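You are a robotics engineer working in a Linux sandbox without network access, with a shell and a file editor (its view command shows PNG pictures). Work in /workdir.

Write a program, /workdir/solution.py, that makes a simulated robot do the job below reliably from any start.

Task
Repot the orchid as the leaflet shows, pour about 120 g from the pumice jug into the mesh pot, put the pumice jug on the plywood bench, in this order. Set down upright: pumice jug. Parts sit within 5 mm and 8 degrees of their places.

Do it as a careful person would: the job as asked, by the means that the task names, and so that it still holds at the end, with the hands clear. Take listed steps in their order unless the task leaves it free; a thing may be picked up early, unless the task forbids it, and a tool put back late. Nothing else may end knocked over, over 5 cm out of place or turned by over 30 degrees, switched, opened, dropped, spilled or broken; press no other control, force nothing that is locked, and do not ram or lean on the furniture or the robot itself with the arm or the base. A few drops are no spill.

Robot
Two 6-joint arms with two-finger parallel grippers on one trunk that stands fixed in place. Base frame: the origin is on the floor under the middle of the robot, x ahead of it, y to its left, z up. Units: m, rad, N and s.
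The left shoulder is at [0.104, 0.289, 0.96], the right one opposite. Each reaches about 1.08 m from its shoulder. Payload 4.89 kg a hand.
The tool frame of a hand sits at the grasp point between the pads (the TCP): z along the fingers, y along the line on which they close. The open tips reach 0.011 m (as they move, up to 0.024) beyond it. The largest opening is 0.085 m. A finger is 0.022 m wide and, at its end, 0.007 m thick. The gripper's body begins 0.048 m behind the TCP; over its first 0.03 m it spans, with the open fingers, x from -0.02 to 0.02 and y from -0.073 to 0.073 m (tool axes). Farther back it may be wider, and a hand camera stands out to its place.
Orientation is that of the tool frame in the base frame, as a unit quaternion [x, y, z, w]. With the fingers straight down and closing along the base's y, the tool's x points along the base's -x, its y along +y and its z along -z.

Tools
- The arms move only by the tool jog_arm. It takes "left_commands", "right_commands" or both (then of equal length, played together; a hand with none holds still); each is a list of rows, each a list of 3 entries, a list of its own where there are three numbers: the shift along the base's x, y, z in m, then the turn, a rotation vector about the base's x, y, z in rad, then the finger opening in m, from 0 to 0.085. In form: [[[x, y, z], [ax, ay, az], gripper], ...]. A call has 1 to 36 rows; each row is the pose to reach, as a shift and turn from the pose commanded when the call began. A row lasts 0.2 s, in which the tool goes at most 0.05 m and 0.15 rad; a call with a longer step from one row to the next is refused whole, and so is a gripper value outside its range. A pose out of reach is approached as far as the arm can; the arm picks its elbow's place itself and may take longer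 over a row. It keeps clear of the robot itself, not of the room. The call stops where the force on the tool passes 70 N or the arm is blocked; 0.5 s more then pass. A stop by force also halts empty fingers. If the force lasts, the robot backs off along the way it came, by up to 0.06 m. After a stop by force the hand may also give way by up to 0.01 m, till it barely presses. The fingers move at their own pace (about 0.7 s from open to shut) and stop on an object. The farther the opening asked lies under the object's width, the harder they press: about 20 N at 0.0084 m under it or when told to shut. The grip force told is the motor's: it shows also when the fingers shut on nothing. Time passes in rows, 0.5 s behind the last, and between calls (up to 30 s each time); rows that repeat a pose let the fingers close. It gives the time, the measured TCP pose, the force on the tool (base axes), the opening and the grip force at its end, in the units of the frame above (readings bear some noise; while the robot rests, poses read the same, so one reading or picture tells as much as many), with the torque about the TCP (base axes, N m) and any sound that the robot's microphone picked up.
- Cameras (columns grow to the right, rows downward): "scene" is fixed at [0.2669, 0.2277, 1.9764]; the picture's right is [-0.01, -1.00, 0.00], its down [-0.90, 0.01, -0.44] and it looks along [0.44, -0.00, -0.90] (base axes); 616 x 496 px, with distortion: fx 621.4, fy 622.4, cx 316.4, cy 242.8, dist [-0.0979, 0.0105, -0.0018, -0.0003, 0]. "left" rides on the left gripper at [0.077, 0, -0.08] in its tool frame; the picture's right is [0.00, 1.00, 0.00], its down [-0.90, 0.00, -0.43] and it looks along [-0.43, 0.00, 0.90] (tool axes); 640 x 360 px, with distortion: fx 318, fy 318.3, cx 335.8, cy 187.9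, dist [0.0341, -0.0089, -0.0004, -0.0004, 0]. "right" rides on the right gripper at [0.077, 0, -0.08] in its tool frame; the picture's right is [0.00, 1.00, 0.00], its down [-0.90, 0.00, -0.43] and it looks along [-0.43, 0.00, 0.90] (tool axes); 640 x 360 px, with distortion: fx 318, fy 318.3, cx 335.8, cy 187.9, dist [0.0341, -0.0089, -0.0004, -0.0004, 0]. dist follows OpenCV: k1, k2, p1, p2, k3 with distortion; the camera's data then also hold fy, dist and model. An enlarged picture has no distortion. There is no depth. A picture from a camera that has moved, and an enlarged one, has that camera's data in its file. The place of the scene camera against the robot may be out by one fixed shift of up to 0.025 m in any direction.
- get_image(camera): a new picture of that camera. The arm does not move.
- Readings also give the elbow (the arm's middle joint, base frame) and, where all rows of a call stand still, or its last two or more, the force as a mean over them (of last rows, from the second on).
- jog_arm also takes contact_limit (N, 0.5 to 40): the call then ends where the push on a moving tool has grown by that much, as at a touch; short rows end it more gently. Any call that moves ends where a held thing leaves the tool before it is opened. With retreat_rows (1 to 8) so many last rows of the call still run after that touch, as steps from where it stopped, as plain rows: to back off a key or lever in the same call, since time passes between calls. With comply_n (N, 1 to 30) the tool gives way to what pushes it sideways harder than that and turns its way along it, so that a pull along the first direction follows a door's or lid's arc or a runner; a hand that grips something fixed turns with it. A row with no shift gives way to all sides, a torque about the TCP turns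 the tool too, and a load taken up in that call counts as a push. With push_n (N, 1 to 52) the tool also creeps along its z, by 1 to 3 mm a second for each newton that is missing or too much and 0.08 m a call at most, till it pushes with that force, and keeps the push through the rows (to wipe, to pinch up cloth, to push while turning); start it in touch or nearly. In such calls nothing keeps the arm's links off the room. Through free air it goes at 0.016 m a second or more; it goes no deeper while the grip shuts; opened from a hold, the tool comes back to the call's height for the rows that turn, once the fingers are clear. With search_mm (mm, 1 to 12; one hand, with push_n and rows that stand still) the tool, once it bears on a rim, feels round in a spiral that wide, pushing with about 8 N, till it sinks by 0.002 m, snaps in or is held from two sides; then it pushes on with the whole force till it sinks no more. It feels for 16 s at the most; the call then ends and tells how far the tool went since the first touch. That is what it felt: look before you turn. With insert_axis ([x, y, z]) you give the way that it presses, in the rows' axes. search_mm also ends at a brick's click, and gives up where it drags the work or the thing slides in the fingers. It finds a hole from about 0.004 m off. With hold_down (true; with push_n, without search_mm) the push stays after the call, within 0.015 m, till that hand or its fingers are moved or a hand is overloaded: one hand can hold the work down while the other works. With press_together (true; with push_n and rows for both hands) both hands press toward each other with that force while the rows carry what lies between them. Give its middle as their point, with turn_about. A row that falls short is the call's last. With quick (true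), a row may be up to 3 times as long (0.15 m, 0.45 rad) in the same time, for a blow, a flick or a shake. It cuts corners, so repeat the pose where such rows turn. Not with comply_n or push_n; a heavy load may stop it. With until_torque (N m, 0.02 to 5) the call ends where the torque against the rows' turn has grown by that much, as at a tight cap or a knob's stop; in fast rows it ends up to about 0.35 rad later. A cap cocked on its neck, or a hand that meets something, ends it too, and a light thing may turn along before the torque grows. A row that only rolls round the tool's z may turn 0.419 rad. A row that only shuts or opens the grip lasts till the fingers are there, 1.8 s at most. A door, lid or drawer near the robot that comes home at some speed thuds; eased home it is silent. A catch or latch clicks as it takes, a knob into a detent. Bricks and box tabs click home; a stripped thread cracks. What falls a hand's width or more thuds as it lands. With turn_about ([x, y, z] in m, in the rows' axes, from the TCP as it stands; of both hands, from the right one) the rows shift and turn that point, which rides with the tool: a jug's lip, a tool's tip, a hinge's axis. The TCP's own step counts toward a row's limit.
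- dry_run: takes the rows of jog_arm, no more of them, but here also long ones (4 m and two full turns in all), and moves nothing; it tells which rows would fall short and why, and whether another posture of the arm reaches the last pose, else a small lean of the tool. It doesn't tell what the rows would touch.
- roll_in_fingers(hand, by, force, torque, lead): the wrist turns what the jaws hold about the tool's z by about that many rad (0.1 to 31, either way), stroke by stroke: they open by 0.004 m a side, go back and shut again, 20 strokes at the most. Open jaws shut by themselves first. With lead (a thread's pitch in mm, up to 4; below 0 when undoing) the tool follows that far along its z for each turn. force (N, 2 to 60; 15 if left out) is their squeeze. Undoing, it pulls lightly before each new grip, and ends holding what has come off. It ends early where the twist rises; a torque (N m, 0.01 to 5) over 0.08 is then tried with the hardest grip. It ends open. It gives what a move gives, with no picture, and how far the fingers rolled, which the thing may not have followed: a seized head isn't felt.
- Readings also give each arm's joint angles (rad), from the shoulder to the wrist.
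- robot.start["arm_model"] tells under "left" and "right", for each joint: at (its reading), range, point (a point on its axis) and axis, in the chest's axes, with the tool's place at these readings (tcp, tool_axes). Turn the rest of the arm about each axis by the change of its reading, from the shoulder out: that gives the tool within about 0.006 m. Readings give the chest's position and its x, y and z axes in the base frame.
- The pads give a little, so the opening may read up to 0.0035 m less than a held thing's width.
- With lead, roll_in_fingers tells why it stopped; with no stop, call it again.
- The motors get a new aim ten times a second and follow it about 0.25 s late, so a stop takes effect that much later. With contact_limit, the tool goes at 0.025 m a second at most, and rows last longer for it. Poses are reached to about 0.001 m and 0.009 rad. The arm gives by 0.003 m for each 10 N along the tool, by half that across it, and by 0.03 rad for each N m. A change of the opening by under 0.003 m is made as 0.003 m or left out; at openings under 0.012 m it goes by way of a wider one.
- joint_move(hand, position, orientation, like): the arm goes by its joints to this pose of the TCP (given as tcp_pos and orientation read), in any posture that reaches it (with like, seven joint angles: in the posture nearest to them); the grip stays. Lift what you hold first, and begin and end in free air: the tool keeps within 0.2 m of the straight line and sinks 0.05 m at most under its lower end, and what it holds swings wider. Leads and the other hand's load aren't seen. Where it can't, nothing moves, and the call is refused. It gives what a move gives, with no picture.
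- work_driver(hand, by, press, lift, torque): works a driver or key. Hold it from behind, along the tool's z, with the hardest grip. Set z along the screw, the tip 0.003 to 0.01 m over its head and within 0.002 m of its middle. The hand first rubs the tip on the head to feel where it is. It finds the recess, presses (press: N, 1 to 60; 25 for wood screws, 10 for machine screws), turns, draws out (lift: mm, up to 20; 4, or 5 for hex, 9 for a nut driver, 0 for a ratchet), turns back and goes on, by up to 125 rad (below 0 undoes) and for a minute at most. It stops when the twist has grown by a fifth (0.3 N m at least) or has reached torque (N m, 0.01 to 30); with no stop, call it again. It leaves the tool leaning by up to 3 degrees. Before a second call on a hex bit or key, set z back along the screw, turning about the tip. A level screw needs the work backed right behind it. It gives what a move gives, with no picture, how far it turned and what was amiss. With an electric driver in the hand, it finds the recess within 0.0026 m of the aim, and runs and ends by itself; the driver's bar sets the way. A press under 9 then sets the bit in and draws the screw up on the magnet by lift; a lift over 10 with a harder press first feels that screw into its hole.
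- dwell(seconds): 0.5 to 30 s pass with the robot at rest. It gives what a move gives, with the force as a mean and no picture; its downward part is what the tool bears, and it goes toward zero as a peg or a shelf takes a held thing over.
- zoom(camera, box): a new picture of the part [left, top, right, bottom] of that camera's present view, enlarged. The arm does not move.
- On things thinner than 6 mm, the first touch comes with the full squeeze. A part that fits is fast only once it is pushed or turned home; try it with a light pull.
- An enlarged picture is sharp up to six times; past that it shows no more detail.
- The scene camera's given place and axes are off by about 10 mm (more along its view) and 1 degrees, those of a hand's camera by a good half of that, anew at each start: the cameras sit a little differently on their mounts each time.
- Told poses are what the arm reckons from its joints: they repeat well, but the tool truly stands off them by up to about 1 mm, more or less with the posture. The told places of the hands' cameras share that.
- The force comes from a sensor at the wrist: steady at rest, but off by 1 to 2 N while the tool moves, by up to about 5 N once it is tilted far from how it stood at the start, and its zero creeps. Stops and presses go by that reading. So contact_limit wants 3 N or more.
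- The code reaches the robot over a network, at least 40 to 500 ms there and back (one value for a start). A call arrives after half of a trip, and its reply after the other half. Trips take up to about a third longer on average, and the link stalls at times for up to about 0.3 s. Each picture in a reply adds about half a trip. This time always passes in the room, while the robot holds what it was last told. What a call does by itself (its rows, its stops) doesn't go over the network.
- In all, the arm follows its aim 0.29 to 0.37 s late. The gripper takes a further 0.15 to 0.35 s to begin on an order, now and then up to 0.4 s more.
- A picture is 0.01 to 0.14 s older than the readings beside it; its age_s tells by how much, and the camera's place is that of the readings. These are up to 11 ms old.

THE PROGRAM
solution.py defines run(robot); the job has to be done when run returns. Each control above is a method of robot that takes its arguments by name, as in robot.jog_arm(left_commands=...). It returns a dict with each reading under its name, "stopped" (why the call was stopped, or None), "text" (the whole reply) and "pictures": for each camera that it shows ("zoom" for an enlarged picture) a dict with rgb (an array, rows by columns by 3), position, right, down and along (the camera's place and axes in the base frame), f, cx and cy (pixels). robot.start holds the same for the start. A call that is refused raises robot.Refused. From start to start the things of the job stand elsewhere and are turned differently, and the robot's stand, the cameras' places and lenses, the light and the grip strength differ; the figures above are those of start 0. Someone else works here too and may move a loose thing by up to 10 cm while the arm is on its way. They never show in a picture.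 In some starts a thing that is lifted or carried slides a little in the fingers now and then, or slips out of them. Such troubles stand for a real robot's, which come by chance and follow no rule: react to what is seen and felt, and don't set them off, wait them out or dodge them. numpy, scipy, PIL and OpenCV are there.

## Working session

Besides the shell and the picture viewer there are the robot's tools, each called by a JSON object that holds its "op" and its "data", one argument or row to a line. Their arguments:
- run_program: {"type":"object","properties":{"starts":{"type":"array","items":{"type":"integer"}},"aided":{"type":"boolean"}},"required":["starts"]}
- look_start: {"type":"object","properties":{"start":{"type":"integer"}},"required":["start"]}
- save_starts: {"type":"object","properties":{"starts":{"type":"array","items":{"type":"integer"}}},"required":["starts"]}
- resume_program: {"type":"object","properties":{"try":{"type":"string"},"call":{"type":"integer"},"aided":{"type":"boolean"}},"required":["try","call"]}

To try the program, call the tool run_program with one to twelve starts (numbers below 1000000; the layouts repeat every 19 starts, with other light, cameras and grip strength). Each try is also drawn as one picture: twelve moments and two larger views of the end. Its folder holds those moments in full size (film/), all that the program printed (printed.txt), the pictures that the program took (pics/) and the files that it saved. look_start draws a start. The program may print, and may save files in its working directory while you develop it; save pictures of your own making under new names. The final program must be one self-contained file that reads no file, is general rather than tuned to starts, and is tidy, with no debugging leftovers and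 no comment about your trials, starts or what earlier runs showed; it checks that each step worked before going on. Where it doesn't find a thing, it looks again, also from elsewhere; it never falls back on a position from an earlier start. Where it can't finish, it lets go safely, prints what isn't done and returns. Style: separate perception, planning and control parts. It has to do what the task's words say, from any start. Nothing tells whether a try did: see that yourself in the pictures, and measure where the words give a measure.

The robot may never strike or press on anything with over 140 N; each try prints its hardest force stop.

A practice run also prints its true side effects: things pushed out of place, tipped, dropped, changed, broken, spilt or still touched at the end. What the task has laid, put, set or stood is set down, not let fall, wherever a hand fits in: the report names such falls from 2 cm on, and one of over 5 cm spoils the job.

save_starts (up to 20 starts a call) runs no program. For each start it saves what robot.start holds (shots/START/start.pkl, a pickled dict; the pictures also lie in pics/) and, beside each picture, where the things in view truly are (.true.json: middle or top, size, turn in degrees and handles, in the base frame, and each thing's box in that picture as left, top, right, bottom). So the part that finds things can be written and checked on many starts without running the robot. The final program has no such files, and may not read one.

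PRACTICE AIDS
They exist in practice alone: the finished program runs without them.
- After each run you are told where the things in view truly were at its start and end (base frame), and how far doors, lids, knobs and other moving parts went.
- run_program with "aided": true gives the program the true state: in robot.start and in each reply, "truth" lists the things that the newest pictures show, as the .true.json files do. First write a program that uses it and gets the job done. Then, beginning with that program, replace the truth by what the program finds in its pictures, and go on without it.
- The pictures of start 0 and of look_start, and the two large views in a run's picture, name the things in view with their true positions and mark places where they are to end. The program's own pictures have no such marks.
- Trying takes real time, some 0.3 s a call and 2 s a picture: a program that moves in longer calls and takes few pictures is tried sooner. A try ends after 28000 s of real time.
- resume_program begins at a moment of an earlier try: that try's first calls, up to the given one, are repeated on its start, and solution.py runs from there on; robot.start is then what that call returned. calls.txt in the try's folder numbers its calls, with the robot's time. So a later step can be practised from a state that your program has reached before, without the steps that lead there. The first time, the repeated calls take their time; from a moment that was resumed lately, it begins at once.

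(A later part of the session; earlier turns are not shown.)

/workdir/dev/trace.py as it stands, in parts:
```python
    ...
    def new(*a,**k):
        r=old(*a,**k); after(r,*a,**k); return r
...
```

{"op": "run_program", "data": {
  "starts": [318,319,320,321,322,323,324,325,326,327,328,329]
}}

```text
start 318: the program ran to its end; ended at 1002 s after 319 calls; force stops 0; side effects: none; picture: runs/092_start318/film.png
truly, at the start (base frame, m): pot riser middle [0.668, 0.067, 0.75], turned -65.0 degrees; mesh pot middle [0.88, 0.016, 0.793], turned -90.0 degrees; air cone middle [0.666, 0.181, 0.764], turned 46.0 degrees; potbound orchid middle [0.846, 0.405, 0.869], turned -87.0 degrees; green cane middle [0.688, 0.398, 0.846], turned -90.0 degrees; water level gauge middle [0.685, 0.351, 0.791], turned -90.0 degrees; yellow name tag middle [0.686, 0.301, 0.791], turned -90.0 degrees; pumice jug middle [0.688, -0.08, 0.803], turned 88.0 degrees; plywood bench top [0.91, -0.129, 0.74], turned -90.0 degrees
truly, at the end (base frame, m): mesh pot middle [0.829, 0.212, 0.821], turned -90.0 degrees; potbound orchid middle [0.831, 0.217, 0.902], turned -89.0 degrees; green cane middle [0.876, 0.212, 0.932], turned -96.0 degrees; water level gauge middle [0.808, 0.172, 0.877], turned -91.0 degrees; yellow name tag middle [0.808, 0.254, 0.887], turned -152.0 degrees; pumice jug middle [0.636, -0.104, 0.803], turned 158.0 degrees; plywood bench top [0.91, -0.129, 0.74], turned -90.0 degrees; yellow riser middle [0.7, -0.36, 0.792], turned -90.0 degrees; blue riser middle [0.7, -0.308, 0.799], turned -90.0 degrees; pressure gauge middle [0.7, -0.412, 0.771], turned -90.0 degrees; green riser middle [0.7, -0.256, 0.807], turned -90.0 degrees
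Done; about 117 g were poured.

start 319: the program ran to its end; ended at 1088 s after 347 calls; force stops 0; side effects: none; picture: runs/092_start319/film.png
truly, at the start (base frame, m): pot riser middle [0.677, 0.228, 0.75], turned -95.0 degrees; mesh pot middle [0.846, 0.064, 0.793], turned 105.0 degrees; air cone middle [0.741, 0.429, 0.764], turned 47.0 degrees; potbound orchid middle [0.834, 0.5, 0.869], turned -99.0 degrees; green cane middle [0.688, 0.448, 0.846], turned -90.0 degrees; water level gauge middle [0.685, 0.401, 0.791], turned -90.0 degrees; yellow name tag middle [0.686, 0.351, 0.791], turned -90.0 degrees; pumice jug middle [0.676, -0.045, 0.803], turned -150.0 degrees; plywood bench top [0.91, -0.079, 0.74], turned -90.0 degrees
truly, at the end (base frame, m): mesh pot middle [0.831, 0.261, 0.821], turned -91.0 degrees; potbound orchid middle [0.834, 0.264, 0.902], turned -91.0 degrees; green cane middle [0.878, 0.259, 0.932], turned -102.0 degrees; water level gauge middle [0.81, 0.22, 0.877], turned -91.0 degrees; yellow name tag middle [0.81, 0.302, 0.887], turned -153.0 degrees; pumice jug middle [0.633, -0.051, 0.803], turned 149.0 degrees; plywood bench top [0.91, -0.079, 0.74], turned -90.0 degrees; yellow riser middle [0.7, -0.31, 0.792], turned -90.0 degrees; pressure gauge middle [0.7, -0.362, 0.771], turned -90.0 degrees; blue riser middle [0.7, -0.258, 0.799], turned -90.0 degrees; nozzle strainer middle [0.7, -0.439, 0.759], turned -90.0 degrees
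Done; about 116 g were poured.

start 320: the program ran to its end; ended at 1046 s after 293 calls; force stops 0; side effects: none; picture: runs/092_start320/film.png
truly, at the start (base frame, m): pot riser middle [0.596, 0.01, 0.75], turned -8.0 degrees; mesh pot middle [0.764, -0.059, 0.793], turned 92.0 degrees; air cone middle [0.559, 0.143, 0.764], turned 42.0 degrees; potbound orchid middle [0.73, 0.391, 0.869], turned -119.0 degrees; green cane middle [0.588, 0.349, 0.846], turned -90.0 degrees; water level gauge middle [0.585, 0.301, 0.791], turned -90.0 degrees; yellow name tag middle [0.586, 0.251, 0.791], turned -90.0 degrees; pumice jug middle [0.57, -0.152, 0.803], turned -130.0 degrees; plywood bench top [0.81, -0.179, 0.74], turned -90.0 degrees; green riser middle [0.6, -0.306, 0.807], turned -90.0 degrees; red riser middle [0.6, -0.254, 0.784], turned -90.0 degrees; blue riser middle [0.6, -0.358, 0.799], turned -90.0 degrees; yellow mist nozzle middle [0.73, -0.244, 0.755], turned -90.0 degrees; yellow riser middle [0.6, -0.41, 0.792], turned -90.0 degrees
truly, at the end (base frame, m): mesh pot middle [0.73, 0.161, 0.821], turned -91.0 degrees; potbound orchid middle [0.733, 0.164, 0.902], turned -91.0 degrees; green cane middle [0.777, 0.16, 0.932], turned -90.0 degrees; water level gauge middle [0.709, 0.121, 0.877], turned -90.0 degrees; yellow name tag middle [0.709, 0.203, 0.887], turned -153.0 degrees; pumice jug middle [0.544, -0.088, 0.803], turned 133.0 degrees; plywood bench top [0.81, -0.179, 0.74], turned -90.0 degrees; blue riser middle [0.6, -0.358, 0.799], turned -90.0 degrees; yellow riser middle [0.6, -0.41, 0.792], turned -90.0 degrees; green riser middle [0.6, -0.306, 0.807], turned -90.0 degrees; pressure gauge middle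 [0.6, -0.462, 0.771], turned -90.0 degrees; red riser middle [0.6, -0.254, 0.784], turned -90.0 degrees
Done; about 117 g were poured.

start 321: the program ran to its end; ended at 1037 s after 311 calls; force stops 0; side effects: none; picture: runs/092_start321/film.png
truly, at the start (base frame, m): pot riser middle [0.572, 0.082, 0.75], turned -126.0 degrees; mesh pot middle [0.885, -0.053, 0.793], turned 168.0 degrees; air cone middle [0.747, -0.11, 0.764], turned 18.0 degrees; potbound orchid middle [0.703, 0.374, 0.869], turned -112.0 degrees; green cane middle [0.588, 0.348, 0.846], turned -90.0 degrees; water level gauge middle [0.585, 0.301, 0.791], turned -90.0 degrees; yellow name tag middle [0.586, 0.251, 0.791], turned -90.0 degrees; pumice jug middle [0.565, -0.144, 0.803], turned 31.0 degrees; plywood bench top [0.81, -0.179, 0.74], turned -90.0 degrees; green riser middle [0.6, -0.306, 0.807], turned -90.0 degrees; red riser middle [0.6, -0.254, 0.784], turned -90.0 degrees; blue riser middle [0.6, -0.358, 0.799], turned -90.0 degrees; yellow riser middle [0.6, -0.41, 0.792], turned -90.0 degrees
truly, at the end (base frame, m): mesh pot middle [0.73, 0.16, 0.821], turned -90.0 degrees; air cone middle [0.732, 0.161, 0.796], turned 18.0 degrees; potbound orchid middle [0.731, 0.166, 0.902], turned -90.0 degrees; green cane middle [0.777, 0.16, 0.932], turned -94.0 degrees; water level gauge middle [0.709, 0.12, 0.877], turned -90.0 degrees; yellow name tag middle [0.709, 0.202, 0.887], turned -152.0 degrees; pumice jug middle [0.543, -0.086, 0.803], turned 131.0 degrees; plywood bench top [0.81, -0.179, 0.74], turned -90.0 degrees; blue riser middle [0.6, -0.358, 0.799], turned -90.0 degrees; green riser middle [0.6, -0.306, 0.807], turned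 -90.0 degrees; red riser middle [0.6, -0.254, 0.784], turned -90.0 degrees
Done; about 121 g were poured.

start 322: the program ran to its end; ended at 1051 s after 326 calls; force stops 0; side effects: none; picture: runs/092_start322/film.png
truly, at the start (base frame, m): pot riser middle [0.719, 0.075, 0.75], turned -176.0 degrees; mesh pot middle [0.958, -0.054, 0.793], turned -156.0 degrees; air cone middle [0.659, 0.375, 0.764], turned -28.0 degrees; potbound orchid middle [0.83, 0.377, 0.869], turned -71.0 degrees; green cane middle [0.738, 0.349, 0.846], turned -90.0 degrees; water level gauge middle [0.735, 0.301, 0.791], turned -90.0 degrees; yellow name tag middle [0.736, 0.251, 0.791], turned -90.0 degrees; pumice jug middle [0.779, -0.056, 0.803], turned 88.0 degrees; plywood bench top [0.96, -0.179, 0.74], turned -90.0 degrees
truly, at the end (base frame, m): mesh pot middle [0.88, 0.163, 0.821], turned -90.0 degrees; potbound orchid middle [0.883, 0.167, 0.902], turned -89.0 degrees; green cane middle [0.927, 0.165, 0.932], turned -97.0 degrees; water level gauge middle [0.858, 0.122, 0.877], turned -90.0 degrees; yellow name tag middle [0.858, 0.204, 0.887], turned -152.0 degrees; pumice jug middle [0.637, -0.148, 0.803], turned 168.0 degrees; plywood bench top [0.96, -0.179, 0.74], turned -90.0 degrees; blue riser middle [0.75, -0.358, 0.799], turned -90.0 degrees; yellow riser middle [0.75, -0.41, 0.792], turned -90.0 degrees; green riser middle [0.75, -0.306, 0.807], turned -90.0 degrees
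Done; about 123 g were poured.

start 323: the program ran to its end; ended at 1069 s after 340 calls; force stops 0; side effects: none; picture: runs/092_start323/film.png
truly, at the start (base frame, m): pot riser middle [0.803, 0.106, 0.75], turned -85.0 degrees; mesh pot middle [1.034, -0.022, 0.793], turned -64.0 degrees; air cone middle [0.72, 0.225, 0.764], turned -78.0 degrees; potbound orchid middle [0.818, 0.441, 0.869], turned -89.0 degrees; green cane middle [0.738, 0.448, 0.846], turned -90.0 degrees; water level gauge middle [0.735, 0.401, 0.791], turned -90.0 degrees; yellow name tag middle [0.736, 0.351, 0.791], turned -90.0 degrees; pumice jug middle [0.76, -0.043, 0.803], turned 111.0 degrees; plywood bench top [0.96, -0.079, 0.74], turned -90.0 degrees; green riser middle [0.75, -0.206, 0.807], turned -90.0 degrees; blue riser middle [0.75, -0.258, 0.799], turned -90.0 degrees; red riser middle [0.75, -0.154, 0.784], turned -90.0 degrees; yellow riser middle [0.75, -0.31, 0.792], turned -90.0 degrees; outgrown clear pot middle [0.818, 0.437, 0.776], turned -89.0 degrees; pressure gauge middle [0.75, -0.362, 0.771], turned -90.0 degrees
truly, at the end (base frame, m): mesh pot middle [0.881, 0.26, 0.821], turned -90.0 degrees; potbound orchid middle [0.883, 0.264, 0.902], turned -91.0 degrees; green cane middle [0.926, 0.263, 0.932], turned -80.0 degrees; water level gauge middle [0.859, 0.22, 0.877], turned -90.0 degrees; yellow name tag middle [0.858, 0.304, 0.887], turned -152.0 degrees; pumice jug middle [0.682, -0.055, 0.803], turned 163.0 degrees; plywood bench top [0.96, -0.079, 0.74], turned -90.0 degrees; yellow riser middle [0.75, -0.31, 0.792], turned -90.0 degrees; pressure gauge middle [0.75, -0.362, 0.771], turned -90.0 degrees
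Done; about 124 g were poured.

start 324: the program ran to its end; ended at 1266 s after 391 calls; force stops 0; side effects: none; picture: runs/092_start324/film.png
truly, at the start (base frame, m): pot riser middle [0.619, 0.126, 0.75], turned -97.0 degrees; mesh pot middle [0.782, 0.061, 0.793], turned 93.0 degrees; air cone middle [0.621, 0.257, 0.764], turned -49.0 degrees; potbound orchid middle [0.742, 0.499, 0.869], turned -90.0 degrees; green cane middle [0.638, 0.448, 0.846], turned -90.0 degrees; water level gauge middle [0.635, 0.401, 0.791], turned -90.0 degrees; yellow name tag middle [0.636, 0.351, 0.791], turned -90.0 degrees; pumice jug middle [0.62, -0.018, 0.803], turned -82.0 degrees; plywood bench top [0.86, -0.079, 0.74], turned -90.0 degrees; green riser middle [0.65, -0.206, 0.807], turned -90.0 degrees; outgrown clear pot middle [0.742, 0.494, 0.776], turned -90.0 degrees; red riser middle [0.65, -0.154, 0.784], turned -90.0 degrees; glazed cover pot middle [0.78, 0.261, 0.798], turned -90.0 degrees
truly, at the end (base frame, m): mesh pot middle [0.779, 0.261, 0.821], turned -90.0 degrees; potbound orchid middle [0.782, 0.266, 0.902], turned -90.0 degrees; green cane middle [0.826, 0.261, 0.932], turned 147.0 degrees; water level gauge middle [0.758, 0.221, 0.877], turned -75.0 degrees; yellow name tag middle [0.757, 0.302, 0.887], turned -152.0 degrees; pumice jug middle [0.608, -0.052, 0.803], turned 161.0 degrees; plywood bench top [0.86, -0.079, 0.74], turned -90.0 degrees; yellow riser middle [0.65, -0.31, 0.792], turned -90.0 degrees; pressure gauge middle [0.65, -0.362, 0.771], turned -90.0 degrees; blue riser middle [0.65, -0.258, 0.799], turned -90.0 degrees; nozzle strainer middle [0.65, -0.439, 0.759], turned -90.0 degrees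; nozzle strainer middle [0.65, -0.484, 0.759], turned -90.0 degrees; green riser middle [0.65, -0.206, 0.807], turned -90.0 degrees
While placing the cane: the arm did not get through (stopped in row 11 (left hand): the held thing left the tool; the commanded pose is now the measured one).
Done; about 120 g were poured.

start 325: the program ran to its end; ended at 979 s after 326 calls; force stops 0; side effects: none; picture: runs/092_start325/film.png
truly, at the start (base frame, m): pot riser middle [0.613, 0.027, 0.75], turned -88.0 degrees; mesh pot middle [0.849, -0.107, 0.793], turned -166.0 degrees; air cone middle [0.916, 0.288, 0.764], turned 63.0 degrees; potbound orchid middle [0.735, 0.388, 0.869], turned -103.0 degrees; green cane middle [0.638, 0.348, 0.846], turned -90.0 degrees; water level gauge middle [0.635, 0.301, 0.791], turned -90.0 degrees; yellow name tag middle [0.636, 0.251, 0.791], turned -90.0 degrees; pumice jug middle [0.636, -0.101, 0.803], turned 180.0 degrees; plywood bench top [0.86, -0.179, 0.74], turned -90.0 degrees; green riser middle [0.65, -0.306, 0.807], turned -90.0 degrees; red riser middle [0.65, -0.254, 0.784], turned -90.0 degrees; blue riser middle [0.65, -0.358, 0.799], turned -90.0 degrees
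truly, at the end (base frame, m): mesh pot middle [0.78, 0.161, 0.821], turned -91.0 degrees; potbound orchid middle [0.782, 0.164, 0.902], turned -93.0 degrees; green cane middle [0.83, 0.159, 0.932], turned -96.0 degrees; water level gauge middle [0.759, 0.121, 0.877], turned -91.0 degrees; yellow name tag middle [0.759, 0.203, 0.887], turned -153.0 degrees; pumice jug middle [0.614, -0.063, 0.803], turned 159.0 degrees; plywood bench top [0.86, -0.179, 0.74], turned -90.0 degrees; blue riser middle [0.65, -0.358, 0.799], turned -90.0 degrees; yellow riser middle [0.65, -0.41, 0.792], turned -90.0 degrees; green riser middle [0.65, -0.306, 0.807], turned -90.0 degrees; pressure gauge middle [0.65, -0.462, 0.771], turned -90.0 degrees; red riser middle [0.65, -0.254, 0.784], turned -90.0 degrees
Done; about 117 g were poured.

start 326: the program ran to its end; ended at 1038 s after 321 calls; force stops 0; side effects: none; picture: runs/092_start326/film.png
truly, at the start (base frame, m): pot riser middle [0.538, 0.013, 0.75], turned 180.0 degrees; mesh pot middle [0.756, -0.029, 0.793], turned 69.0 degrees; air cone middle [0.592, 0.475, 0.764], turned -160.0 degrees; potbound orchid middle [0.728, 0.379, 0.869], turned -61.0 degrees; green cane middle [0.588, 0.349, 0.846], turned -90.0 degrees; water level gauge middle [0.585, 0.301, 0.791], turned -90.0 degrees; yellow name tag middle [0.586, 0.251, 0.791], turned -90.0 degrees; pumice jug middle [0.578, -0.152, 0.803], turned 20.0 degrees; plywood bench top [0.81, -0.179, 0.74], turned -90.0 degrees; red riser middle [0.6, -0.254, 0.784], turned -90.0 degrees; green riser middle [0.6, -0.306, 0.807], turned -90.0 degrees
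truly, at the end (base frame, m): mesh pot middle [0.729, 0.161, 0.821], turned -90.0 degrees; potbound orchid middle [0.731, 0.165, 0.902], turned -90.0 degrees; green cane middle [0.776, 0.16, 0.932], turned -90.0 degrees; water level gauge middle [0.708, 0.12, 0.877], turned -91.0 degrees; yellow name tag middle [0.707, 0.202, 0.887], turned -152.0 degrees; pumice jug middle [0.543, -0.086, 0.803], turned 134.0 degrees; plywood bench top [0.81, -0.179, 0.74], turned -90.0 degrees; blue riser middle [0.6, -0.358, 0.799], turned -90.0 degrees; yellow riser middle [0.6, -0.41, 0.792], turned -90.0 degrees; green riser middle [0.6, -0.306, 0.807], turned -90.0 degrees; red riser middle [0.6, -0.254, 0.784], turned -90.0 degrees
While pouring the pumice: the arm did not get through (stopped in row 5 (left hand): the held thing left the tool; the commanded pose is now the measured one).
Done; about 121 g were poured.

start 327: the program ran to its end; ended at 1087 s after 341 calls; force stops 0; side effects: none; picture: runs/092_start327/film.png
truly, at the start (base frame, m): pot riser middle [0.561, 0.068, 0.75], turned 163.0 degrees; mesh pot middle [0.761, 0.061, 0.793], turned -107.0 degrees; air cone middle [0.599, 0.194, 0.764], turned -157.0 degrees; potbound orchid middle [0.767, 0.494, 0.869], turned -96.0 degrees; green cane middle [0.588, 0.449, 0.846], turned -90.0 degrees; water level gauge middle [0.585, 0.401, 0.791], turned -90.0 degrees; yellow name tag middle [0.586, 0.351, 0.791], turned -90.0 degrees; pumice jug middle [0.575, -0.068, 0.803], turned 173.0 degrees; plywood bench top [0.81, -0.079, 0.74], turned -90.0 degrees; green riser middle [0.6, -0.206, 0.807], turned -90.0 degrees; red riser middle [0.6, -0.154, 0.784], turned -90.0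 degrees; blue riser middle [0.6, -0.258, 0.799], turned -90.0 degrees; yellow riser middle [0.6, -0.31, 0.792], turned -90.0 degrees; glazed cover pot middle [0.73, 0.261, 0.798], turned -90.0 degrees; yellow mist nozzle middle [0.73, -0.144, 0.755], turned -90.0 degrees; pressure gauge middle [0.6, -0.362, 0.771], turned -90.0 degrees
truly, at the end (base frame, m): pot riser middle [0.729, 0.261, 0.758], turned 150.0 degrees; mesh pot middle [0.73, 0.261, 0.821], turned -90.0 degrees; potbound orchid middle [0.733, 0.266, 0.902], turned -90.0 degrees; green cane middle [0.777, 0.261, 0.932], turned -96.0 degrees; water level gauge middle [0.709, 0.221, 0.877], turned -90.0 degrees; yellow name tag middle [0.708, 0.302, 0.887], turned -152.0 degrees; pumice jug middle [0.586, -0.023, 0.803], turned 161.0 degrees; plywood bench top [0.81, -0.079, 0.74], turned -90.0 degrees; yellow riser middle [0.6, -0.31, 0.792], turned -90.0 degrees; pressure gauge middle [0.6, -0.362, 0.771], turned -90.0 degrees; blue riser middle [0.6, -0.258, 0.799], turned -90.0 degrees; nozzle strainer middle [0.6, -0.439, 0.759], turned -90.0 degrees; nozzle strainer middle [0.6, -0.484, 0.759], turned -90.0 degrees; green riser middle [0.6, -0.206, 0.807], turned -90.0 degrees
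While placing the riser: the riser is not in the hand.
Done; about 119 g were poured.

start 328: the program ran to its end; ended at 994 s after 318 calls; force stops 0; side effects: none; picture: runs/092_start328/film.png
truly, at the start (base frame, m): pot riser middle [0.55, -0.034, 0.75], turned 100.0 degrees; mesh pot middle [0.784, -0.008, 0.793], turned -177.0 degrees; air cone middle [0.647, 0.148, 0.764], turned -56.0 degrees; potbound orchid middle [0.736, 0.339, 0.869], turned -72.0 degrees; green cane middle [0.638, 0.348, 0.846], turned -90.0 degrees; water level gauge middle [0.635, 0.301, 0.791], turned -90.0 degrees; yellow name tag middle [0.636, 0.251, 0.791], turned -90.0 degrees; pumice jug middle [0.735, -0.147, 0.803], turned 6.0 degrees; plywood bench top [0.86, -0.179, 0.74], turned -90.0 degrees; green riser middle [0.65, -0.306, 0.807], turned -90.0 degrees; red riser middle [0.65, -0.254, 0.784], turned -90.0 degrees; blue riser middle [0.65, -0.358, 0.799], turned -90.0 degrees; yellow riser middle [0.65, -0.41, 0.792], turned -90.0 degrees
truly, at the end (base frame, m): mesh pot middle [0.781, 0.161, 0.821], turned -90.0 degrees; potbound orchid middle [0.781, 0.165, 0.902], turned -89.0 degrees; green cane middle [0.829, 0.164, 0.932], turned -92.0 degrees; water level gauge middle [0.76, 0.121, 0.877], turned -90.0 degrees; yellow name tag middle [0.758, 0.202, 0.887], turned -151.0 degrees; pumice jug middle [0.614, -0.093, 0.803], turned 156.0 degrees; plywood bench top [0.86, -0.179, 0.74], turned -90.0 degrees; blue riser middle [0.65, -0.358, 0.799], turned -90.0 degrees; green riser middle [0.65, -0.306, 0.807], turned -90.0 degrees; red riser middle [0.65, -0.254, 0.784], turned -90.0 degrees
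Done; about 116 g were poured.

start 329: the program ran to its end; ended at 1230 s after 376 calls; force stops 0; side effects: none; picture: runs/092_start329/film.png
truly, at the start (base frame, m): pot riser middle [0.664, 0.198, 0.75], turned 101.0 degrees; mesh pot middle [0.931, -0.049, 0.793], turned -73.0 degrees; air cone middle [0.701, 0.414, 0.764], turned -64.0 degrees; potbound orchid middle [0.902, 0.394, 0.869], turned -125.0 degrees; green cane middle [0.738, 0.349, 0.846], turned -90.0 degrees; water level gauge middle [0.735, 0.301, 0.791], turned -90.0 degrees; yellow name tag middle [0.736, 0.251, 0.791], turned -90.0 degrees; pumice jug middle [0.769, -0.057, 0.803], turned -123.0 degrees; plywood bench top [0.96, -0.179, 0.74], turned -90.0 degrees; green riser middle [0.75, -0.306, 0.807], turned -90.0 degrees; red riser middle [0.75, -0.254, 0.784], turned -90.0 degrees
truly, at the end (base frame, m): mesh pot middle [0.88, 0.161, 0.821], turned -89.0 degrees; potbound orchid middle [0.881, 0.166, 0.902], turned -90.0 degrees; green cane middle [0.93, 0.161, 0.932], turned -97.0 degrees; water level gauge middle [0.86, 0.12, 0.877], turned -106.0 degrees; yellow name tag middle [0.856, 0.201, 0.887], turned -151.0 degrees; pumice jug middle [0.676, -0.149, 0.803], turned 159.0 degrees; plywood bench top [0.96, -0.179, 0.74], turned -90.0 degrees; blue riser middle [0.75, -0.358, 0.799], turned -90.0 degrees; yellow riser middle [0.75, -0.41, 0.792], turned -90.0 degrees; green riser middle [0.75, -0.306, 0.807], turned -90.0 degrees; pressure gauge middle [0.75, -0.462, 0.771], turned -90.0 degrees
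While placing the riser: the riser is not in the hand.
While placing the mesh pot: the arm did not get through (stopped in row 5 (left hand): the held thing left the tool; the commanded pose is now the measured one).
Done; about 120 g were poured.
```

```bash
cd /workdir; grep -n "CONE" src/c_perception.py; ls runs/092_start321/pics | grep -v json | sed -n 1,60p | tr '\n' ' '; ls runs/092_start321; ls pics | head -30
```

```text
56:    CONE: Looks((("green", 1, np.vstack([disc(0.02, 0.004), line(0.01 * Z, 0.046 * Z, 0.007)])),
97:    CONE: (110, Looks(
000_left.png 000_right.png 000_scene.png 005_left.png 008_left.png 010_left.png 014_left.png 017_left.png 019_left.png 024_left.png 026_left.png 029_zoom.png 032_zoom.png 035_zoom.png 038_zoom.png 042_zoom.png 045_zoom.png 050_zoom.png 053_zoom.png 054_zoom.png 056_zoom.png 059_zoom.png 061_zoom.png 067_zoom.png 076_zoom.png 078_zoom.png 080_zoom.png 083_zoom.png 087_zoom.png 094_zoom.png 102_zoom.png 104_zoom.png 107_zoom.png 111_zoom.png 116_zoom.png 124_zoom.png 127_zoom.png 129_zoom.png 131_zoom.png 134_zoom.png 139_zoom.png 148_zoom.png 151_zoom.png 153_zoom.png 155_zoom.png 157_zoom.png 171_zoom.png 175_zoom.png 178_zoom.png 181_zoom.png 183_zoom.png 196_zoom.png 198_zoom.png 200_zoom.png 203_zoom.png 205_zoom.png 217_zoom.png 219_zoom.png 222_zoom.png 225_zoom.png calls.txt
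d001_survey_all.pkl
d002_further_all.pkl
d003_calib_all.pkl
d004_align_cover.pkl
d005_look_coverpot.pkl
d006_look_riser.pkl
d007_near_riser.pkl
d008_carried_riser.pkl
d009_look_coverpot.pkl
d010_look_riser.pkl
d011_look_coverpot.pkl
d012_look_meshpot.pkl
d013_near_meshpot.pkl
d014_carried_meshpot.pkl
d015_look_meshpot.pkl
d016_look_aircone.pkl
d017_near_aircone.pkl
d018_carried_aircone.pkl
d019_look_aircone.pkl
d020_look_orchid.pkl
d021_near_orchid.pkl
d022_carried_orchid.pkl
d023_look_orchid.pkl
d024_look_cane.pkl
d025_near_cane.pkl
d026_look_cane.pkl
d027_look_gauge.pkl
d028_near_gauge.pkl
d029_look_gauge.pkl
d030_look_nametag.pkl
d031_near_nametag.pkl
d032_look_nametag.pkl
d033_look_pumicejug.pkl
d034_near_pumicejug.pkl
d035_look_pumicejug.pkl
d036_near_pumicejug.pkl
d037_side_jug.pkl
d038_level_jug.pkl
d039_side_jug.pkl
d040_side_jug.pkl
d041_side_jug.pkl
d042_side_jug.pkl
d043_side_jug.pkl
d044_side_jug.pkl
d045_side_jug.pkl
d046_side_jug.pkl
d047_side_jug.pkl
d048_side_jug.pkl
d049_level_jug.pkl
d050_side_jug.pkl
d051_look_pumicejug.pkl
d052_near_pumicejug.pkl
d053_look_pumicejug.pkl
d054_near_pumicejug.pkl
d055_side_jug.pkl
d056_side_jug.pkl
d057_side_jug.pkl
d058_side_jug.pkl
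d059_side_jug.pkl
d060_level_jug.pkl
d061_look_pumicejug.pkl
film
film.png
log.txt
pics
printed.txt
solution.py
f.png
o.png
o2.png
orchid.png
rest.png
t.png
t1.png
t2.png
t3.png
t4.png
v.png
```

```bash
cd /workdir; python3 - <<'E'
from PIL import Image
d='runs/092_start321/pics/'
ims=[Image.open(d+n+'_zoom.png').convert('RGB') for n in ('104','107','127','129')]
W=Image.new('RGB',(1000,800))
for k,i in enumerate(ims):
    i.thumbnail((500,400)); W.paste(i,(500*(k%2),400*(k//2)))
W.save('pics/cone_check.png')
E
```

```text
(no output)
```

View /workdir/pics/cone_check.png

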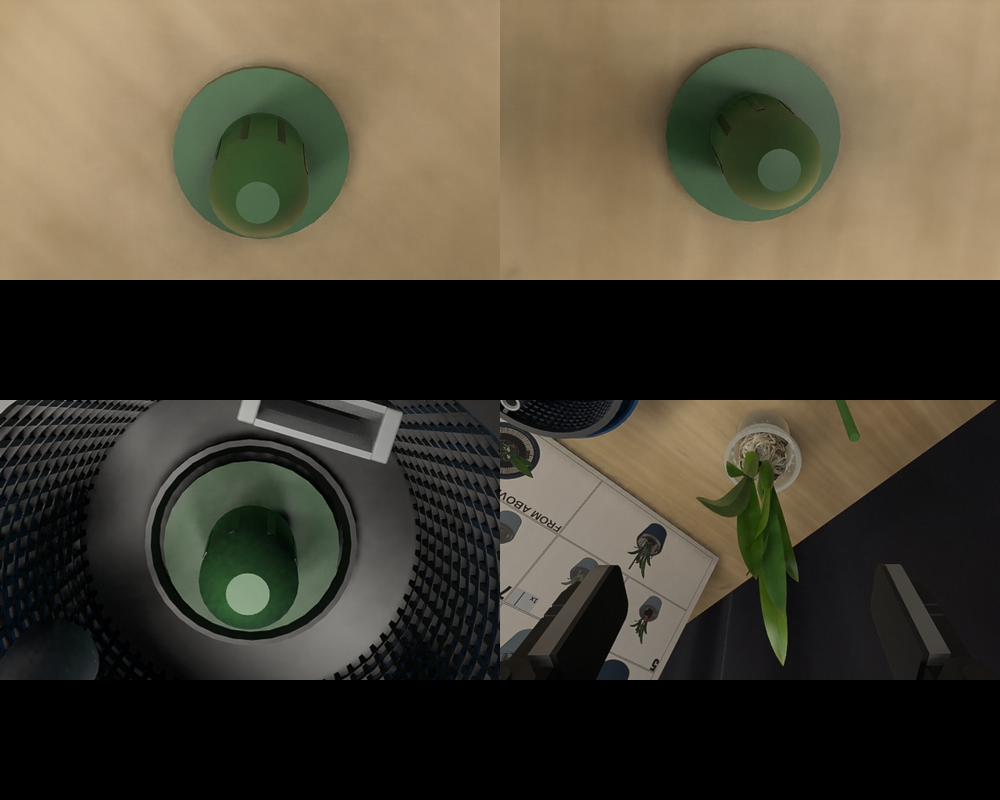

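```bash
cd /workdir; sed -n 1,330p src/c_perception.py
```

```text
# ======================================================================================
# Perception
# ======================================================================================

@dataclass(frozen=True)
class Looks:
    """What a thing shows in a picture, in the thing's frame."""
    marks: tuple                  # rows of a colour, whether it shows there (1 or -1), and points
    sides: tuple = ()             # further marks, which move when the thing is turned
    edges: np.ndarray = None      # sharp edges, as dashes
    shaft: tuple = ()             # a round body: radius and height at its lower and upper end
    wobble: float = 0.0           # how far it may lean where it stands
    hidden: float = -1.0          # height up to which it stands in a hole
    enough: float = 0.55          # support with which it counts as seen
    lettered: tuple = ()          # heights between which a rod bears print, which tells its top


def slot_edges(across, along):
    corners = np.array([(across, along, 0), (-across, along, 0), (-across, -along, 0), (across, -along, 0)])
    return chain(*apply(TAG_SLOT @ at(MESH_HEIGHT * Z), corners[[0, 1, 2, 3, 0]]))


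def disc(radius, height):
    return np.vstack([circle(radius, height, 10), circle(radius / 2, height, 5)])


def leaf_margins():
    """Both margins of the orchid's outer leaves, each given by its tip and three bends a side in mm."""
    leaves = np.array([
        (-94, 23, 254, -56, 23, 228, -36, 19, 194, -24, 11, 147, -69, 7, 241, -45, 0, 206, -22, 0, 135),
        (-73, -5, 187, -50, 5, 174, -38, 5, 160, -32, 5, 140, -59, -10, 179, -44, -11, 163, -29, -10, 129),
        (81, 7, 235, 59, 12, 209, 45, 14, 188, 29, 11, 146, 53, 3, 226, 33, -1, 197, 21, 0, 147),
        (73, -6, 186, 58, 2, 177, 44, 6, 162, 32, 7, 133, 51, -10, 177, 43, -7, 163, 34, -4, 134)]).reshape(4, 7, 3)
    curve = np.vander(np.linspace(0.1, 3, 14), 4) @ inv(np.vander(range(4)))
    return curve @ leaves[:, [[0, 1, 2, 3], [0, 4, 5, 6]]] / 1000


LOOKS = {
    COVER: Looks((("blue", 1, disc(0.064, 0.115)), ("blue", -1, circle(0.086, 0.115, 12))),
                 edges=ring(COVER_RIM, COVER_HEIGHT, 80)),
    RISER: Looks(
        (("grey", 1, np.vstack([circle(0.045, 0.02, 18), circle(0.003, 0.02, 6)])),
         ("wood", 1, np.vstack([circle(0.06, 0.02, 12), circle(0.03, 0.02, 13)]))),
        edges=np.vstack([ring(0.047, 0.02, 36), ring(0.043, 0.02, 36), ring(0.047, 0, 24)] + [
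            apply(turn(Z, spoke), chain((0.012, y, 0.02), (0.04, y, 0.02), step=0.007))
            for spoke in range(0, 360, 60) for y in (0.0015, -0.0015)])),
    MESH: Looks(
        (("dark", 1, disc(0.052, 0.105)), ("dark", -1, circle(0.078, 0.105, 14)),
         ("blue", -1, disc(0.05, 0.105))),
        edges=np.vstack([ring(MESH_RIM, 0.105, 44), ring(0.0604, 0.105, 28),
                         slot_edges(0.0045, 0.0135), slot_edges(0.0025, 0.011)]
                        + [ring(radius, 0.105, 12, spot(CANE_TUBE)) for radius in (0.0073, 0.0048)]
                        + [ring(radius, 0.105, 12, spot(GAUGE_TUBE)) for radius in (0.0098, 0.0075)])),
    CONE: Looks((("green", 1, np.vstack([disc(0.02, 0.004), line(0.01 * Z, 0.046 * Z, 0.007)])),
                 ("green", -1, circle(0.031, 0, 14))),
                edges=np.vstack([ring(0.024, 0.0045, 40), ring(0.005, 0.048, 16)])),
    ORCHID: Looks((("green", 1, line(0.085 * Z, 0.2 * Z, 0.01)),),
                  (("green", 1, leaf_margins().mean(1)[:, 2::2].reshape(-1, 3)),),
                  np.vstack([dashes(margin) for leaf in leaf_margins() for margin in leaf]), wobble=2),
    CANE: Looks((("green", 1, line(0.04 * Z, 0.197 * Z, 0.008)),
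                 ("green", -1, np.vstack([circle(0.018, z, 6) for z in (0.06, 0.12, 0.18)]))),
                edges=np.vstack([ring(0.0035, z, 10) for z in (0, 0.2)]), shaft=((0.0035, 0), (0.0035, 0.2)),
                wobble=2, hidden=0.035, enough=0.72),
    GAUGE: Looks(tuple((colour, -1, line(0.035 * Z, 0.075 * Z, 0.004)) for colour in ("wood", "yellow")),
                 edges=np.vstack([ring(0.006, z, 10) for z in (0, 0.066, 0.075, 0.084)]),
                 shaft=((0.006, 0), (0.006, 0.085)), wobble=1.5, hidden=0.03, enough=0.65),
    TAG: Looks((("yellow", 1, line(0.04 * Z, 0.087 * Z, 0.004)),),
               (("yellow", 1, np.vstack([line((0, y, 0.04), (0, y, 0.087), 0.008) for y in (-0.007, 0.007)])),),
               chain((0, -0.009, 0), (0, -0.009, 0.09), (0, 0.009, 0.09), (0, 0.009, 0), (0, -0.009, 0),
                     step=0.003), wobble=1.5, hidden=0.032, enough=0.68),
    JUG: Looks(
        (("grey", 1, np.vstack([disc(0.03, 0.03), disc(0.03, 0.06)])),
         ("grey", -1, np.vstack([circle(0.06, 0, 14), circle(0.055, 0.125, 14)]))),
        (("grey", 1, line((0.05, 0, 0.103), (0.072, 0, 0.098), 0.004)),
         ("grey", -1, np.array([(0.07, -0.02, 0.1), (0.07, 0.02, 0.1), (0.088, -0.012, 0.1), (0.088, 0.012, 0.1)]))),
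        np.vstack([ring(JUG_RIM, JUG_HEIGHT, 40), ring(0.04, JUG_HEIGHT, 40), ring(0.039, 0, 24)] + [
            chain((0.047, y, 0.103), (0.066, y, 0.102), (0.073, y, 0.097), step=0.004)
            for y in (-0.0055, 0.0055)]), ((0.039, 0.002), (0.0425, 0.12))),
}


def rod_marks(colour, radius, low, high):
    """The colour along a rod, and none of it round the rod or beyond its ends."""
    beside = [circle(radius + 0.012, z, 4) for z in np.linspace(low, high, 4)]
    return ((colour, 1, line(low * Z, high * Z, (high - low) / 14)),
            (colour, -1, np.vstack(beside + [np.outer((low - 0.012, high + 0.012) * 2, Z)])))


# Things that have fallen over: the tilt at which they come to rest, and their looks then.
FALLEN = {
    MESH: (82, Looks(
        (("dark", 1, np.vstack([circle(0.03, z, 5) for z in (0.01, 0.04, 0.07, 0.095)])),
         ("dark", -1, np.vstack([circle(0.1, 0.09, 8), circle(0.085, 0.02, 8), disc(0.02, -0.045)]))),
        edges=np.vstack([LOOKS[MESH].edges, ring(0.047, 0, 24)]), shaft=((0.047, 0), (0.0625, 0.098)), enough=0.4)),
    CONE: (110, Looks(
        (("green", 1, np.vstack([disc(0.018, 0.002), line(0.01 * Z, 0.044 * Z, 0.005)])),
         ("green", -1, np.vstack([circle(0.036, 0, 8), circle(0.028, 0.045, 8), disc(0.004, 0.062)]))),
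        edges=np.vstack([ring(0.024, 0, 24), ring(0.024, 0.004, 24), ring(0.005, 0.048, 10)]),
        shaft=((0.0115, 0.015), (0.0115, 0.035)), enough=0.5)),
    ORCHID: (90, Looks(
        (("rough", 1, np.vstack([circle(0.022, z, 6) for z in (0.014, 0.04, 0.066)])),
         ("rough", -1, np.vstack([circle(0.045, 0.02, 6), circle(0.045, 0.055, 6), circle(0.012, -0.016, 5)])),
         ("green", 1, np.vstack([line((x, 0, 0.088), (x, 0, 0.15), 0.013) for x in (-0.02, 0, 0.02)])),
         ("green", -1, np.vstack([circle(0.012, 0.055, 6), circle(0.044, 0.098, 6)]))),
        edges=np.vstack([LOOKS[ORCHID].edges] + [apply(turn(Z, side), chain(
            (0.024, 0, 0.08), (0.029, 0, 0.09), (0.03, 0, 0.1), (0.028, 0, 0.113), (0.023, 0, 0.123), step=0.002))
            for side in (0, 180)]), shaft=((0.028, 0.015), (0.028, 0.07)), enough=0.3)),
    CANE: (90, replace(LOOKS[CANE], marks=rod_marks("green", 0.0035, 0.004, 0.196), hidden=-1, enough=0.6)),
    GAUGE: (90, replace(LOOKS[GAUGE], marks=rod_marks("grey", 0.006, 0.004, 0.085), hidden=-1,
                        enough=0.55, lettered=(0.064, 0.084))),
    TAG: (90, replace(LOOKS[TAG], marks=rod_marks("yellow", 0.009, 0.004, 0.086), hidden=-1,
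                      lettered=(0.06, 0.08))),
}
JUG_TOP = Looks((), edges=np.vstack([ring(radius, JUG_HEIGHT, 60) for radius in (JUG_RIM, 0.04)]))
JUG_SIDE = Looks((), shaft=LOOKS[JUG].shaft, edges=np.vstack([
    ring(JUG_RIM, JUG_HEIGHT, 30), ring(0.039, 0, 20),
    chain((0.045, 0, 0.032), (0.062, 0, 0.0385), (0.0675, 0, 0.045), (0.0685, 0, 0.075)),
    chain((0.045, 0, 0.02), (0.068, 0, 0.029), (0.0775, 0, 0.038), (0.0795, 0, 0.05), (0.0795, 0, 0.075))]))


def finger_corners(tool, opening):
    """The corners of four convex pieces that cover the fingers."""
    pad = ((-0.001, 0.001), (0.008, 0.001), (0.015, -0.02), (0.015, -0.04), (-0.001, -0.04))
    link = ((-0.001, -0.036), (0.022, -0.034), (0.036, -0.05), (0.036, -0.06), (-0.01, -0.06))
    return [apply(tool, np.array([(x, side * (opening / 2 + y), finger_tip(opening) + z)
                                  for x in (-width, width) for y, z in piece]))
            for side in (1, -1) for piece, width in ((pad, 0.012), (link, 0.018))]


def plays(spread=0.0, rise=0.0, tilt=0.0, yaw=0.0):
    """How far a pose may be off: its shift and turn along and about the three axes."""
    return np.array([spread, spread, rise, *np.radians([tilt, tilt, yaw])])


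class Camera:
    """What is learnt about a camera: the error of its mount, and the colour that wood has in it."""

    def __init__(self):
        self.mount, self.wood = np.eye(4), np.log([190.0, 162.0, 125.0])


class View:
    """A picture, with the corners of the fingers that may show in it."""

    def __init__(self, picture, camera, fingers=()):
        self.camera, self.fingers, self.maps = camera, fingers, {}
        self.light = np.log(np.float32(picture["rgb"]) + 8)
        self.size = np.array(self.light.shape[1::-1])
        self.told = rigid(picture["position"], Rotation.from_matrix(
            np.column_stack([picture[axis] for axis in ("right", "down", "along")])).as_rotvec())
        self.focal = np.array([picture["f"], picture.get("fy", picture["f"])])
        self.centre = np.array([picture["cx"], picture["cy"]])
        self.lens = picture.get("dist", np.zeros(5))

    @property
    def pose(self):
        return self.told @ self.camera.mount

    def project(self, points):
        inverse = inv(self.pose)
        local = inverse[:3, :3] @ points.reshape(-1, 3).T + inverse[:3, 3:]
        x, y = np.clip(local[:2] / np.maximum(local[2], 1e-3), -1.5, 1.5)
        k1, k2, p1, p2, _ = self.lens
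        r2 = x * x + y * y
        gain = 1 + r2 * (k1 + r2 * k2) + 2 * (p1 * y + p2 * x)
        pixels = np.array([x * gain + p2 * r2, y * gain + p1 * r2]) * self.focal[:, None] + self.centre[:, None]
        return pixels.T.reshape(*points.shape[:-1], 2)

    def scale(self, points):
        """Pixels to the metre at the points."""
        return self.focal[0] / np.maximum(apply(inv(self.pose), points)[..., 2], 0.02)

    def box(self, points):
        """The part of the picture that takes in the points."""
        pixels = self.project(points)
        half = self.size * np.clip(((np.ptp(pixels, axis=0) + 36) / self.size).max(), 1 / 5, 1) / 2
        middle = np.clip((pixels.min(0) + pixels.max(0)) / 2, half, self.size - half)
        return np.r_[middle - half, middle + half].astype(int).tolist()

    @cached_property
    def clear(self):
        """One where the picture shows something other than the fingers."""
        mask = np.pad(np.ones(self.size[::-1] - 6, np.float32), 3)
        for corners in self.fingers:
            cv2.fillConvexPoly(mask, cv2.convexHull(np.int32(self.project(corners))), 0)
        return mask

    @cached_property
    def tones(self):
        """The picture with the colour given back that its bright parts have lost."""
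        smooth = cv2.GaussianBlur(self.light, (0, 0), 0.7)
        grey = smooth.mean(-1, keepdims=True)
        return np.float32(grey + (smooth - grey) / np.interp(np.exp(grey), (150, 210, 245), (1, 0.8, 0.48)))

    @cached_property
    def glaring(self):
        """Where the picture has the cream colour of wood that is too bright for the camera."""
        red, green, blue = cv2.split(np.exp(cv2.GaussianBlur(self.light, (0, 0), 0.7)))
        return (red > 255) & (green - blue > 34) & (blue > 165)

    @cached_property
    def roughness(self):
        """How much the brightness varies over a few pixels."""
        light = cv2.GaussianBlur(self.light.mean(-1), (0, 0), 0.7)
        return cv2.GaussianBlur(abs(light - cv2.GaussianBlur(light, (0, 0), 2.5)), (0, 0), 2)

    def colour(self, name, blur):
        """From 1 where the picture has that colour to -1 where it has not."""
        if (name, blur) not in self.maps:
            red, green, blue = cv2.split((self.tones - np.float32(self.camera.wood)) * ~self.glaring[..., None])
            warm, verdant, bright = red - blue, green - red, (red + green + blue) / 3
            margins = {"wood": (warm + 0.16, 0.4 - warm, 0.13 - verdant, verdant + 0.15, bright + 1.2),
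                       "grey": (-0.15 - warm, warm + 0.45, 0.2 - verdant, (bright + 0.9) / 4),
                       "dark": ((-0.5 - bright) / 4,),
                       "blue": (-0.6 - warm, blue - green - 0.3),
                       "green": (verdant - 0.19, green - blue + 0.08),
                       "rough": (2 * (self.roughness - 0.045),),
                       "yellow": (green - blue - 0.45, 0.12 - verdant, verdant + 0.2)}[name]
            shown = np.clip(np.min(margins, 0) / 0.04, -1, 1) * self.clear
            self.maps[name, blur] = cv2.GaussianBlur(shown, (0, 0), blur)
        return self.maps[name, blur]

    def grain(self, blur):
        """The direction across edges as a complex number of twice its angle, near 1 for clear ones."""
        if blur not in self.maps:
            smooth = cv2.GaussianBlur(self.light, (0, 0), max(0.7, blur / 2))
            slope = cv2.Sobel(smooth, cv2.CV_32F, 1, 0) + 1j * cv2.Sobel(smooth, cv2.CV_32F, 0, 1)
            grain = (slope ** 2).sum(-1)
            grain *= self.clear / (np.sqrt(abs(grain)) + 1e-6) / (np.sqrt(abs(grain)) + 0.4 / blur ** 0.5)
            real, imaginary = (cv2.GaussianBlur(half, (0, 0), blur) for half in (grain.real, grain.imag))
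            self.maps[blur] = real + 1j * imaginary
        return self.maps[blur]

    def trace(self, strokes, reach):
        """Where the picture's edges pass the strokes: pixels, their normals, and which were found."""
        start, end = np.moveaxis(self.project(strokes), 1, 0)
        along = (end - start) / np.maximum(norm(end - start, axis=1, keepdims=True), 1e-9)
        across = along[:, ::-1] * [1, -1]
        reach = max(1.5, reach * np.median(self.scale(strokes[:, 0])))
        ways = np.arange(-reach - 1, reach + 1.1, 0.5)
        pixels = (start + ways[:, None, None] * across) + np.arange(-2, 3)[:, None, None, None] * along
        smooth = cv2.GaussianBlur(self.light, (0, 0), 0.7)
        profile = np.mean([cv2.remap(smooth, np.float32(band), None, cv2.INTER_CUBIC) for band in pixels], 0)
        step = norm(profile[2:] - profile[:-2], axis=-1)
        peak, each = step[1:-1].argmax(0) + 1, np.arange(len(strokes))
        before, top, after = step[peak - 1, each], step[peak, each], step[peak + 1, each]
        way = ways[peak + 1] + 0.25 * (before - after) / np.minimum(before - 2 * top + after, -1e-6)
        found = (top > np.maximum(np.maximum(before, after), 0.03)) & (pick(self.clear, start) > 0.5)
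        return start + way[:, None] * across, across, found


def pick(image, pixels):
    """The image's values at the pixels, and zero outside it."""
    return map_coordinates(image, [pixels[..., 1], pixels[..., 0]], order=1)


def outline(looks, poses, view):
    """The edges that a thing at each of the poses shows to a view, as strokes in the base frame."""
    shapes = [(poses, looks.edges)]
    if looks.shaft:
        low, high = (radius * X + height * Z for radius, height in looks.shaft)
        contour = chain(low, high, step=norm(high - low) / 20)
        x, y, _ = spot(inv(poses) @ view.pose).T
        for side in (1, -1):
            flank = np.arctan2(y, x) + side * np.arccos(np.minimum(1, low[0] / np.hypot(x, y)))
            shapes.append((poses @ rigids(np.outer(flank, np.r_[0, 0, 0, Z])), contour))
    points = [apply(frames, strokes[strokes[:, 0, 2] > looks.hidden].reshape(-1, 3)) for frames, strokes in shapes]
    return np.hstack(points).reshape(len(poses), -1, 2, 3)


def blur_for(view, pose, width):
    """A width at the thing in pixels, in steps of half an octave so that the maps can be kept."""
    return float(2 ** (np.round(2 * np.log2(max(0.7, width * view.scale(spot(pose))))) / 2))


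def colour_score(looks, views, poses, width):
    """How well the colours agree with a thing at each pose, from -1 to 1; the worst mark counts most."""
    scores = []
    for name, sign, points in looks.marks + looks.sides:
        agreed, shown = 0, 0.5
        for view in views:
            pixels = view.project(apply(poses, points))
            agreed += sign * pick(view.colour(name, blur_for(view, poses[len(poses) // 2], width)), pixels).mean(-1)
            shown += pick(view.clear, pixels).mean(-1)
        scores.append(agreed / shown)
    return (np.min(scores, 0) + np.mean(scores, 0)) / 2 if scores else np.zeros(len(poses))


def edge_score(looks, views, poses, width):
    """How well the pictures' edges agree with a thing at each pose, from -1 to 1."""
    scores = []
    for view in views:
        start, end = np.moveaxis(view.project(outline(looks, poses, view)), 2, 0)
        along = (end - start) @ [1, 1j] + 1e-9
        grain = pick(view.grain(blur_for(view, poses[0], width)), start)
        scores.append(-(grain * (along.conj() / abs(along)) ** 2).real.mean(-1))
    return np.mean(scores, 0)


def match(looks, views, poses, width):
    return colour_score(looks, views, poses, width) / 4 + edge_score(looks, views, poses, width)


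def misses(view, strokes, traced):
    """How far the strokes lie from the edges that were traced for them, in units of the noise."""
    pixels, across, found = traced
    noise = np.maximum(0.4, 0.0004 * view.scale(strokes[:, 0]))
    return (np.sum((view.project(strokes[:, 0]) - pixels) * across, 1) / noise)[found]


def fit(looks, views, guess, play, pivot=np.eye(4)):
    """A thing's pose near the guess, and the share of its features that the views bear out.

    The play counts in the frame of the pivot, which is given in the frame of the thing."""
    random = np.random.default_rng(0)
    posed = lambda changes: guess @ pivot @ rigids(changes * play) @ inv(pivot)
    best = np.zeros((1, 6))
    for shrink, width in ((1, 0.002), (0.5, 0.002), (0.3, 0.0014), (0.15, 0.001), (0.08, 0.0007), (0.04, 0.0007)):
        tries = np.vstack([best, random.choice(best, 500) + shrink * random.normal(size=(500, 6))])
        scores = match(looks, views, posed(tries), width) - 0.002 * np.sum(tries ** 2, 1)
        best = tries[np.argsort(-scores)[:20]]
    change = best[0]
    strokes = lambda change: [outline(looks, posed(change[None]), view)[0] for view in views]
    errors = lambda change: np.concatenate(list(map(misses, views, strokes(change), traces)))

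    def costs(change):
        error = errors(change)
        return np.r_[np.sign(error) * np.sqrt(np.log1p(error ** 2) * 30 / max(len(error), 1)), change]
```

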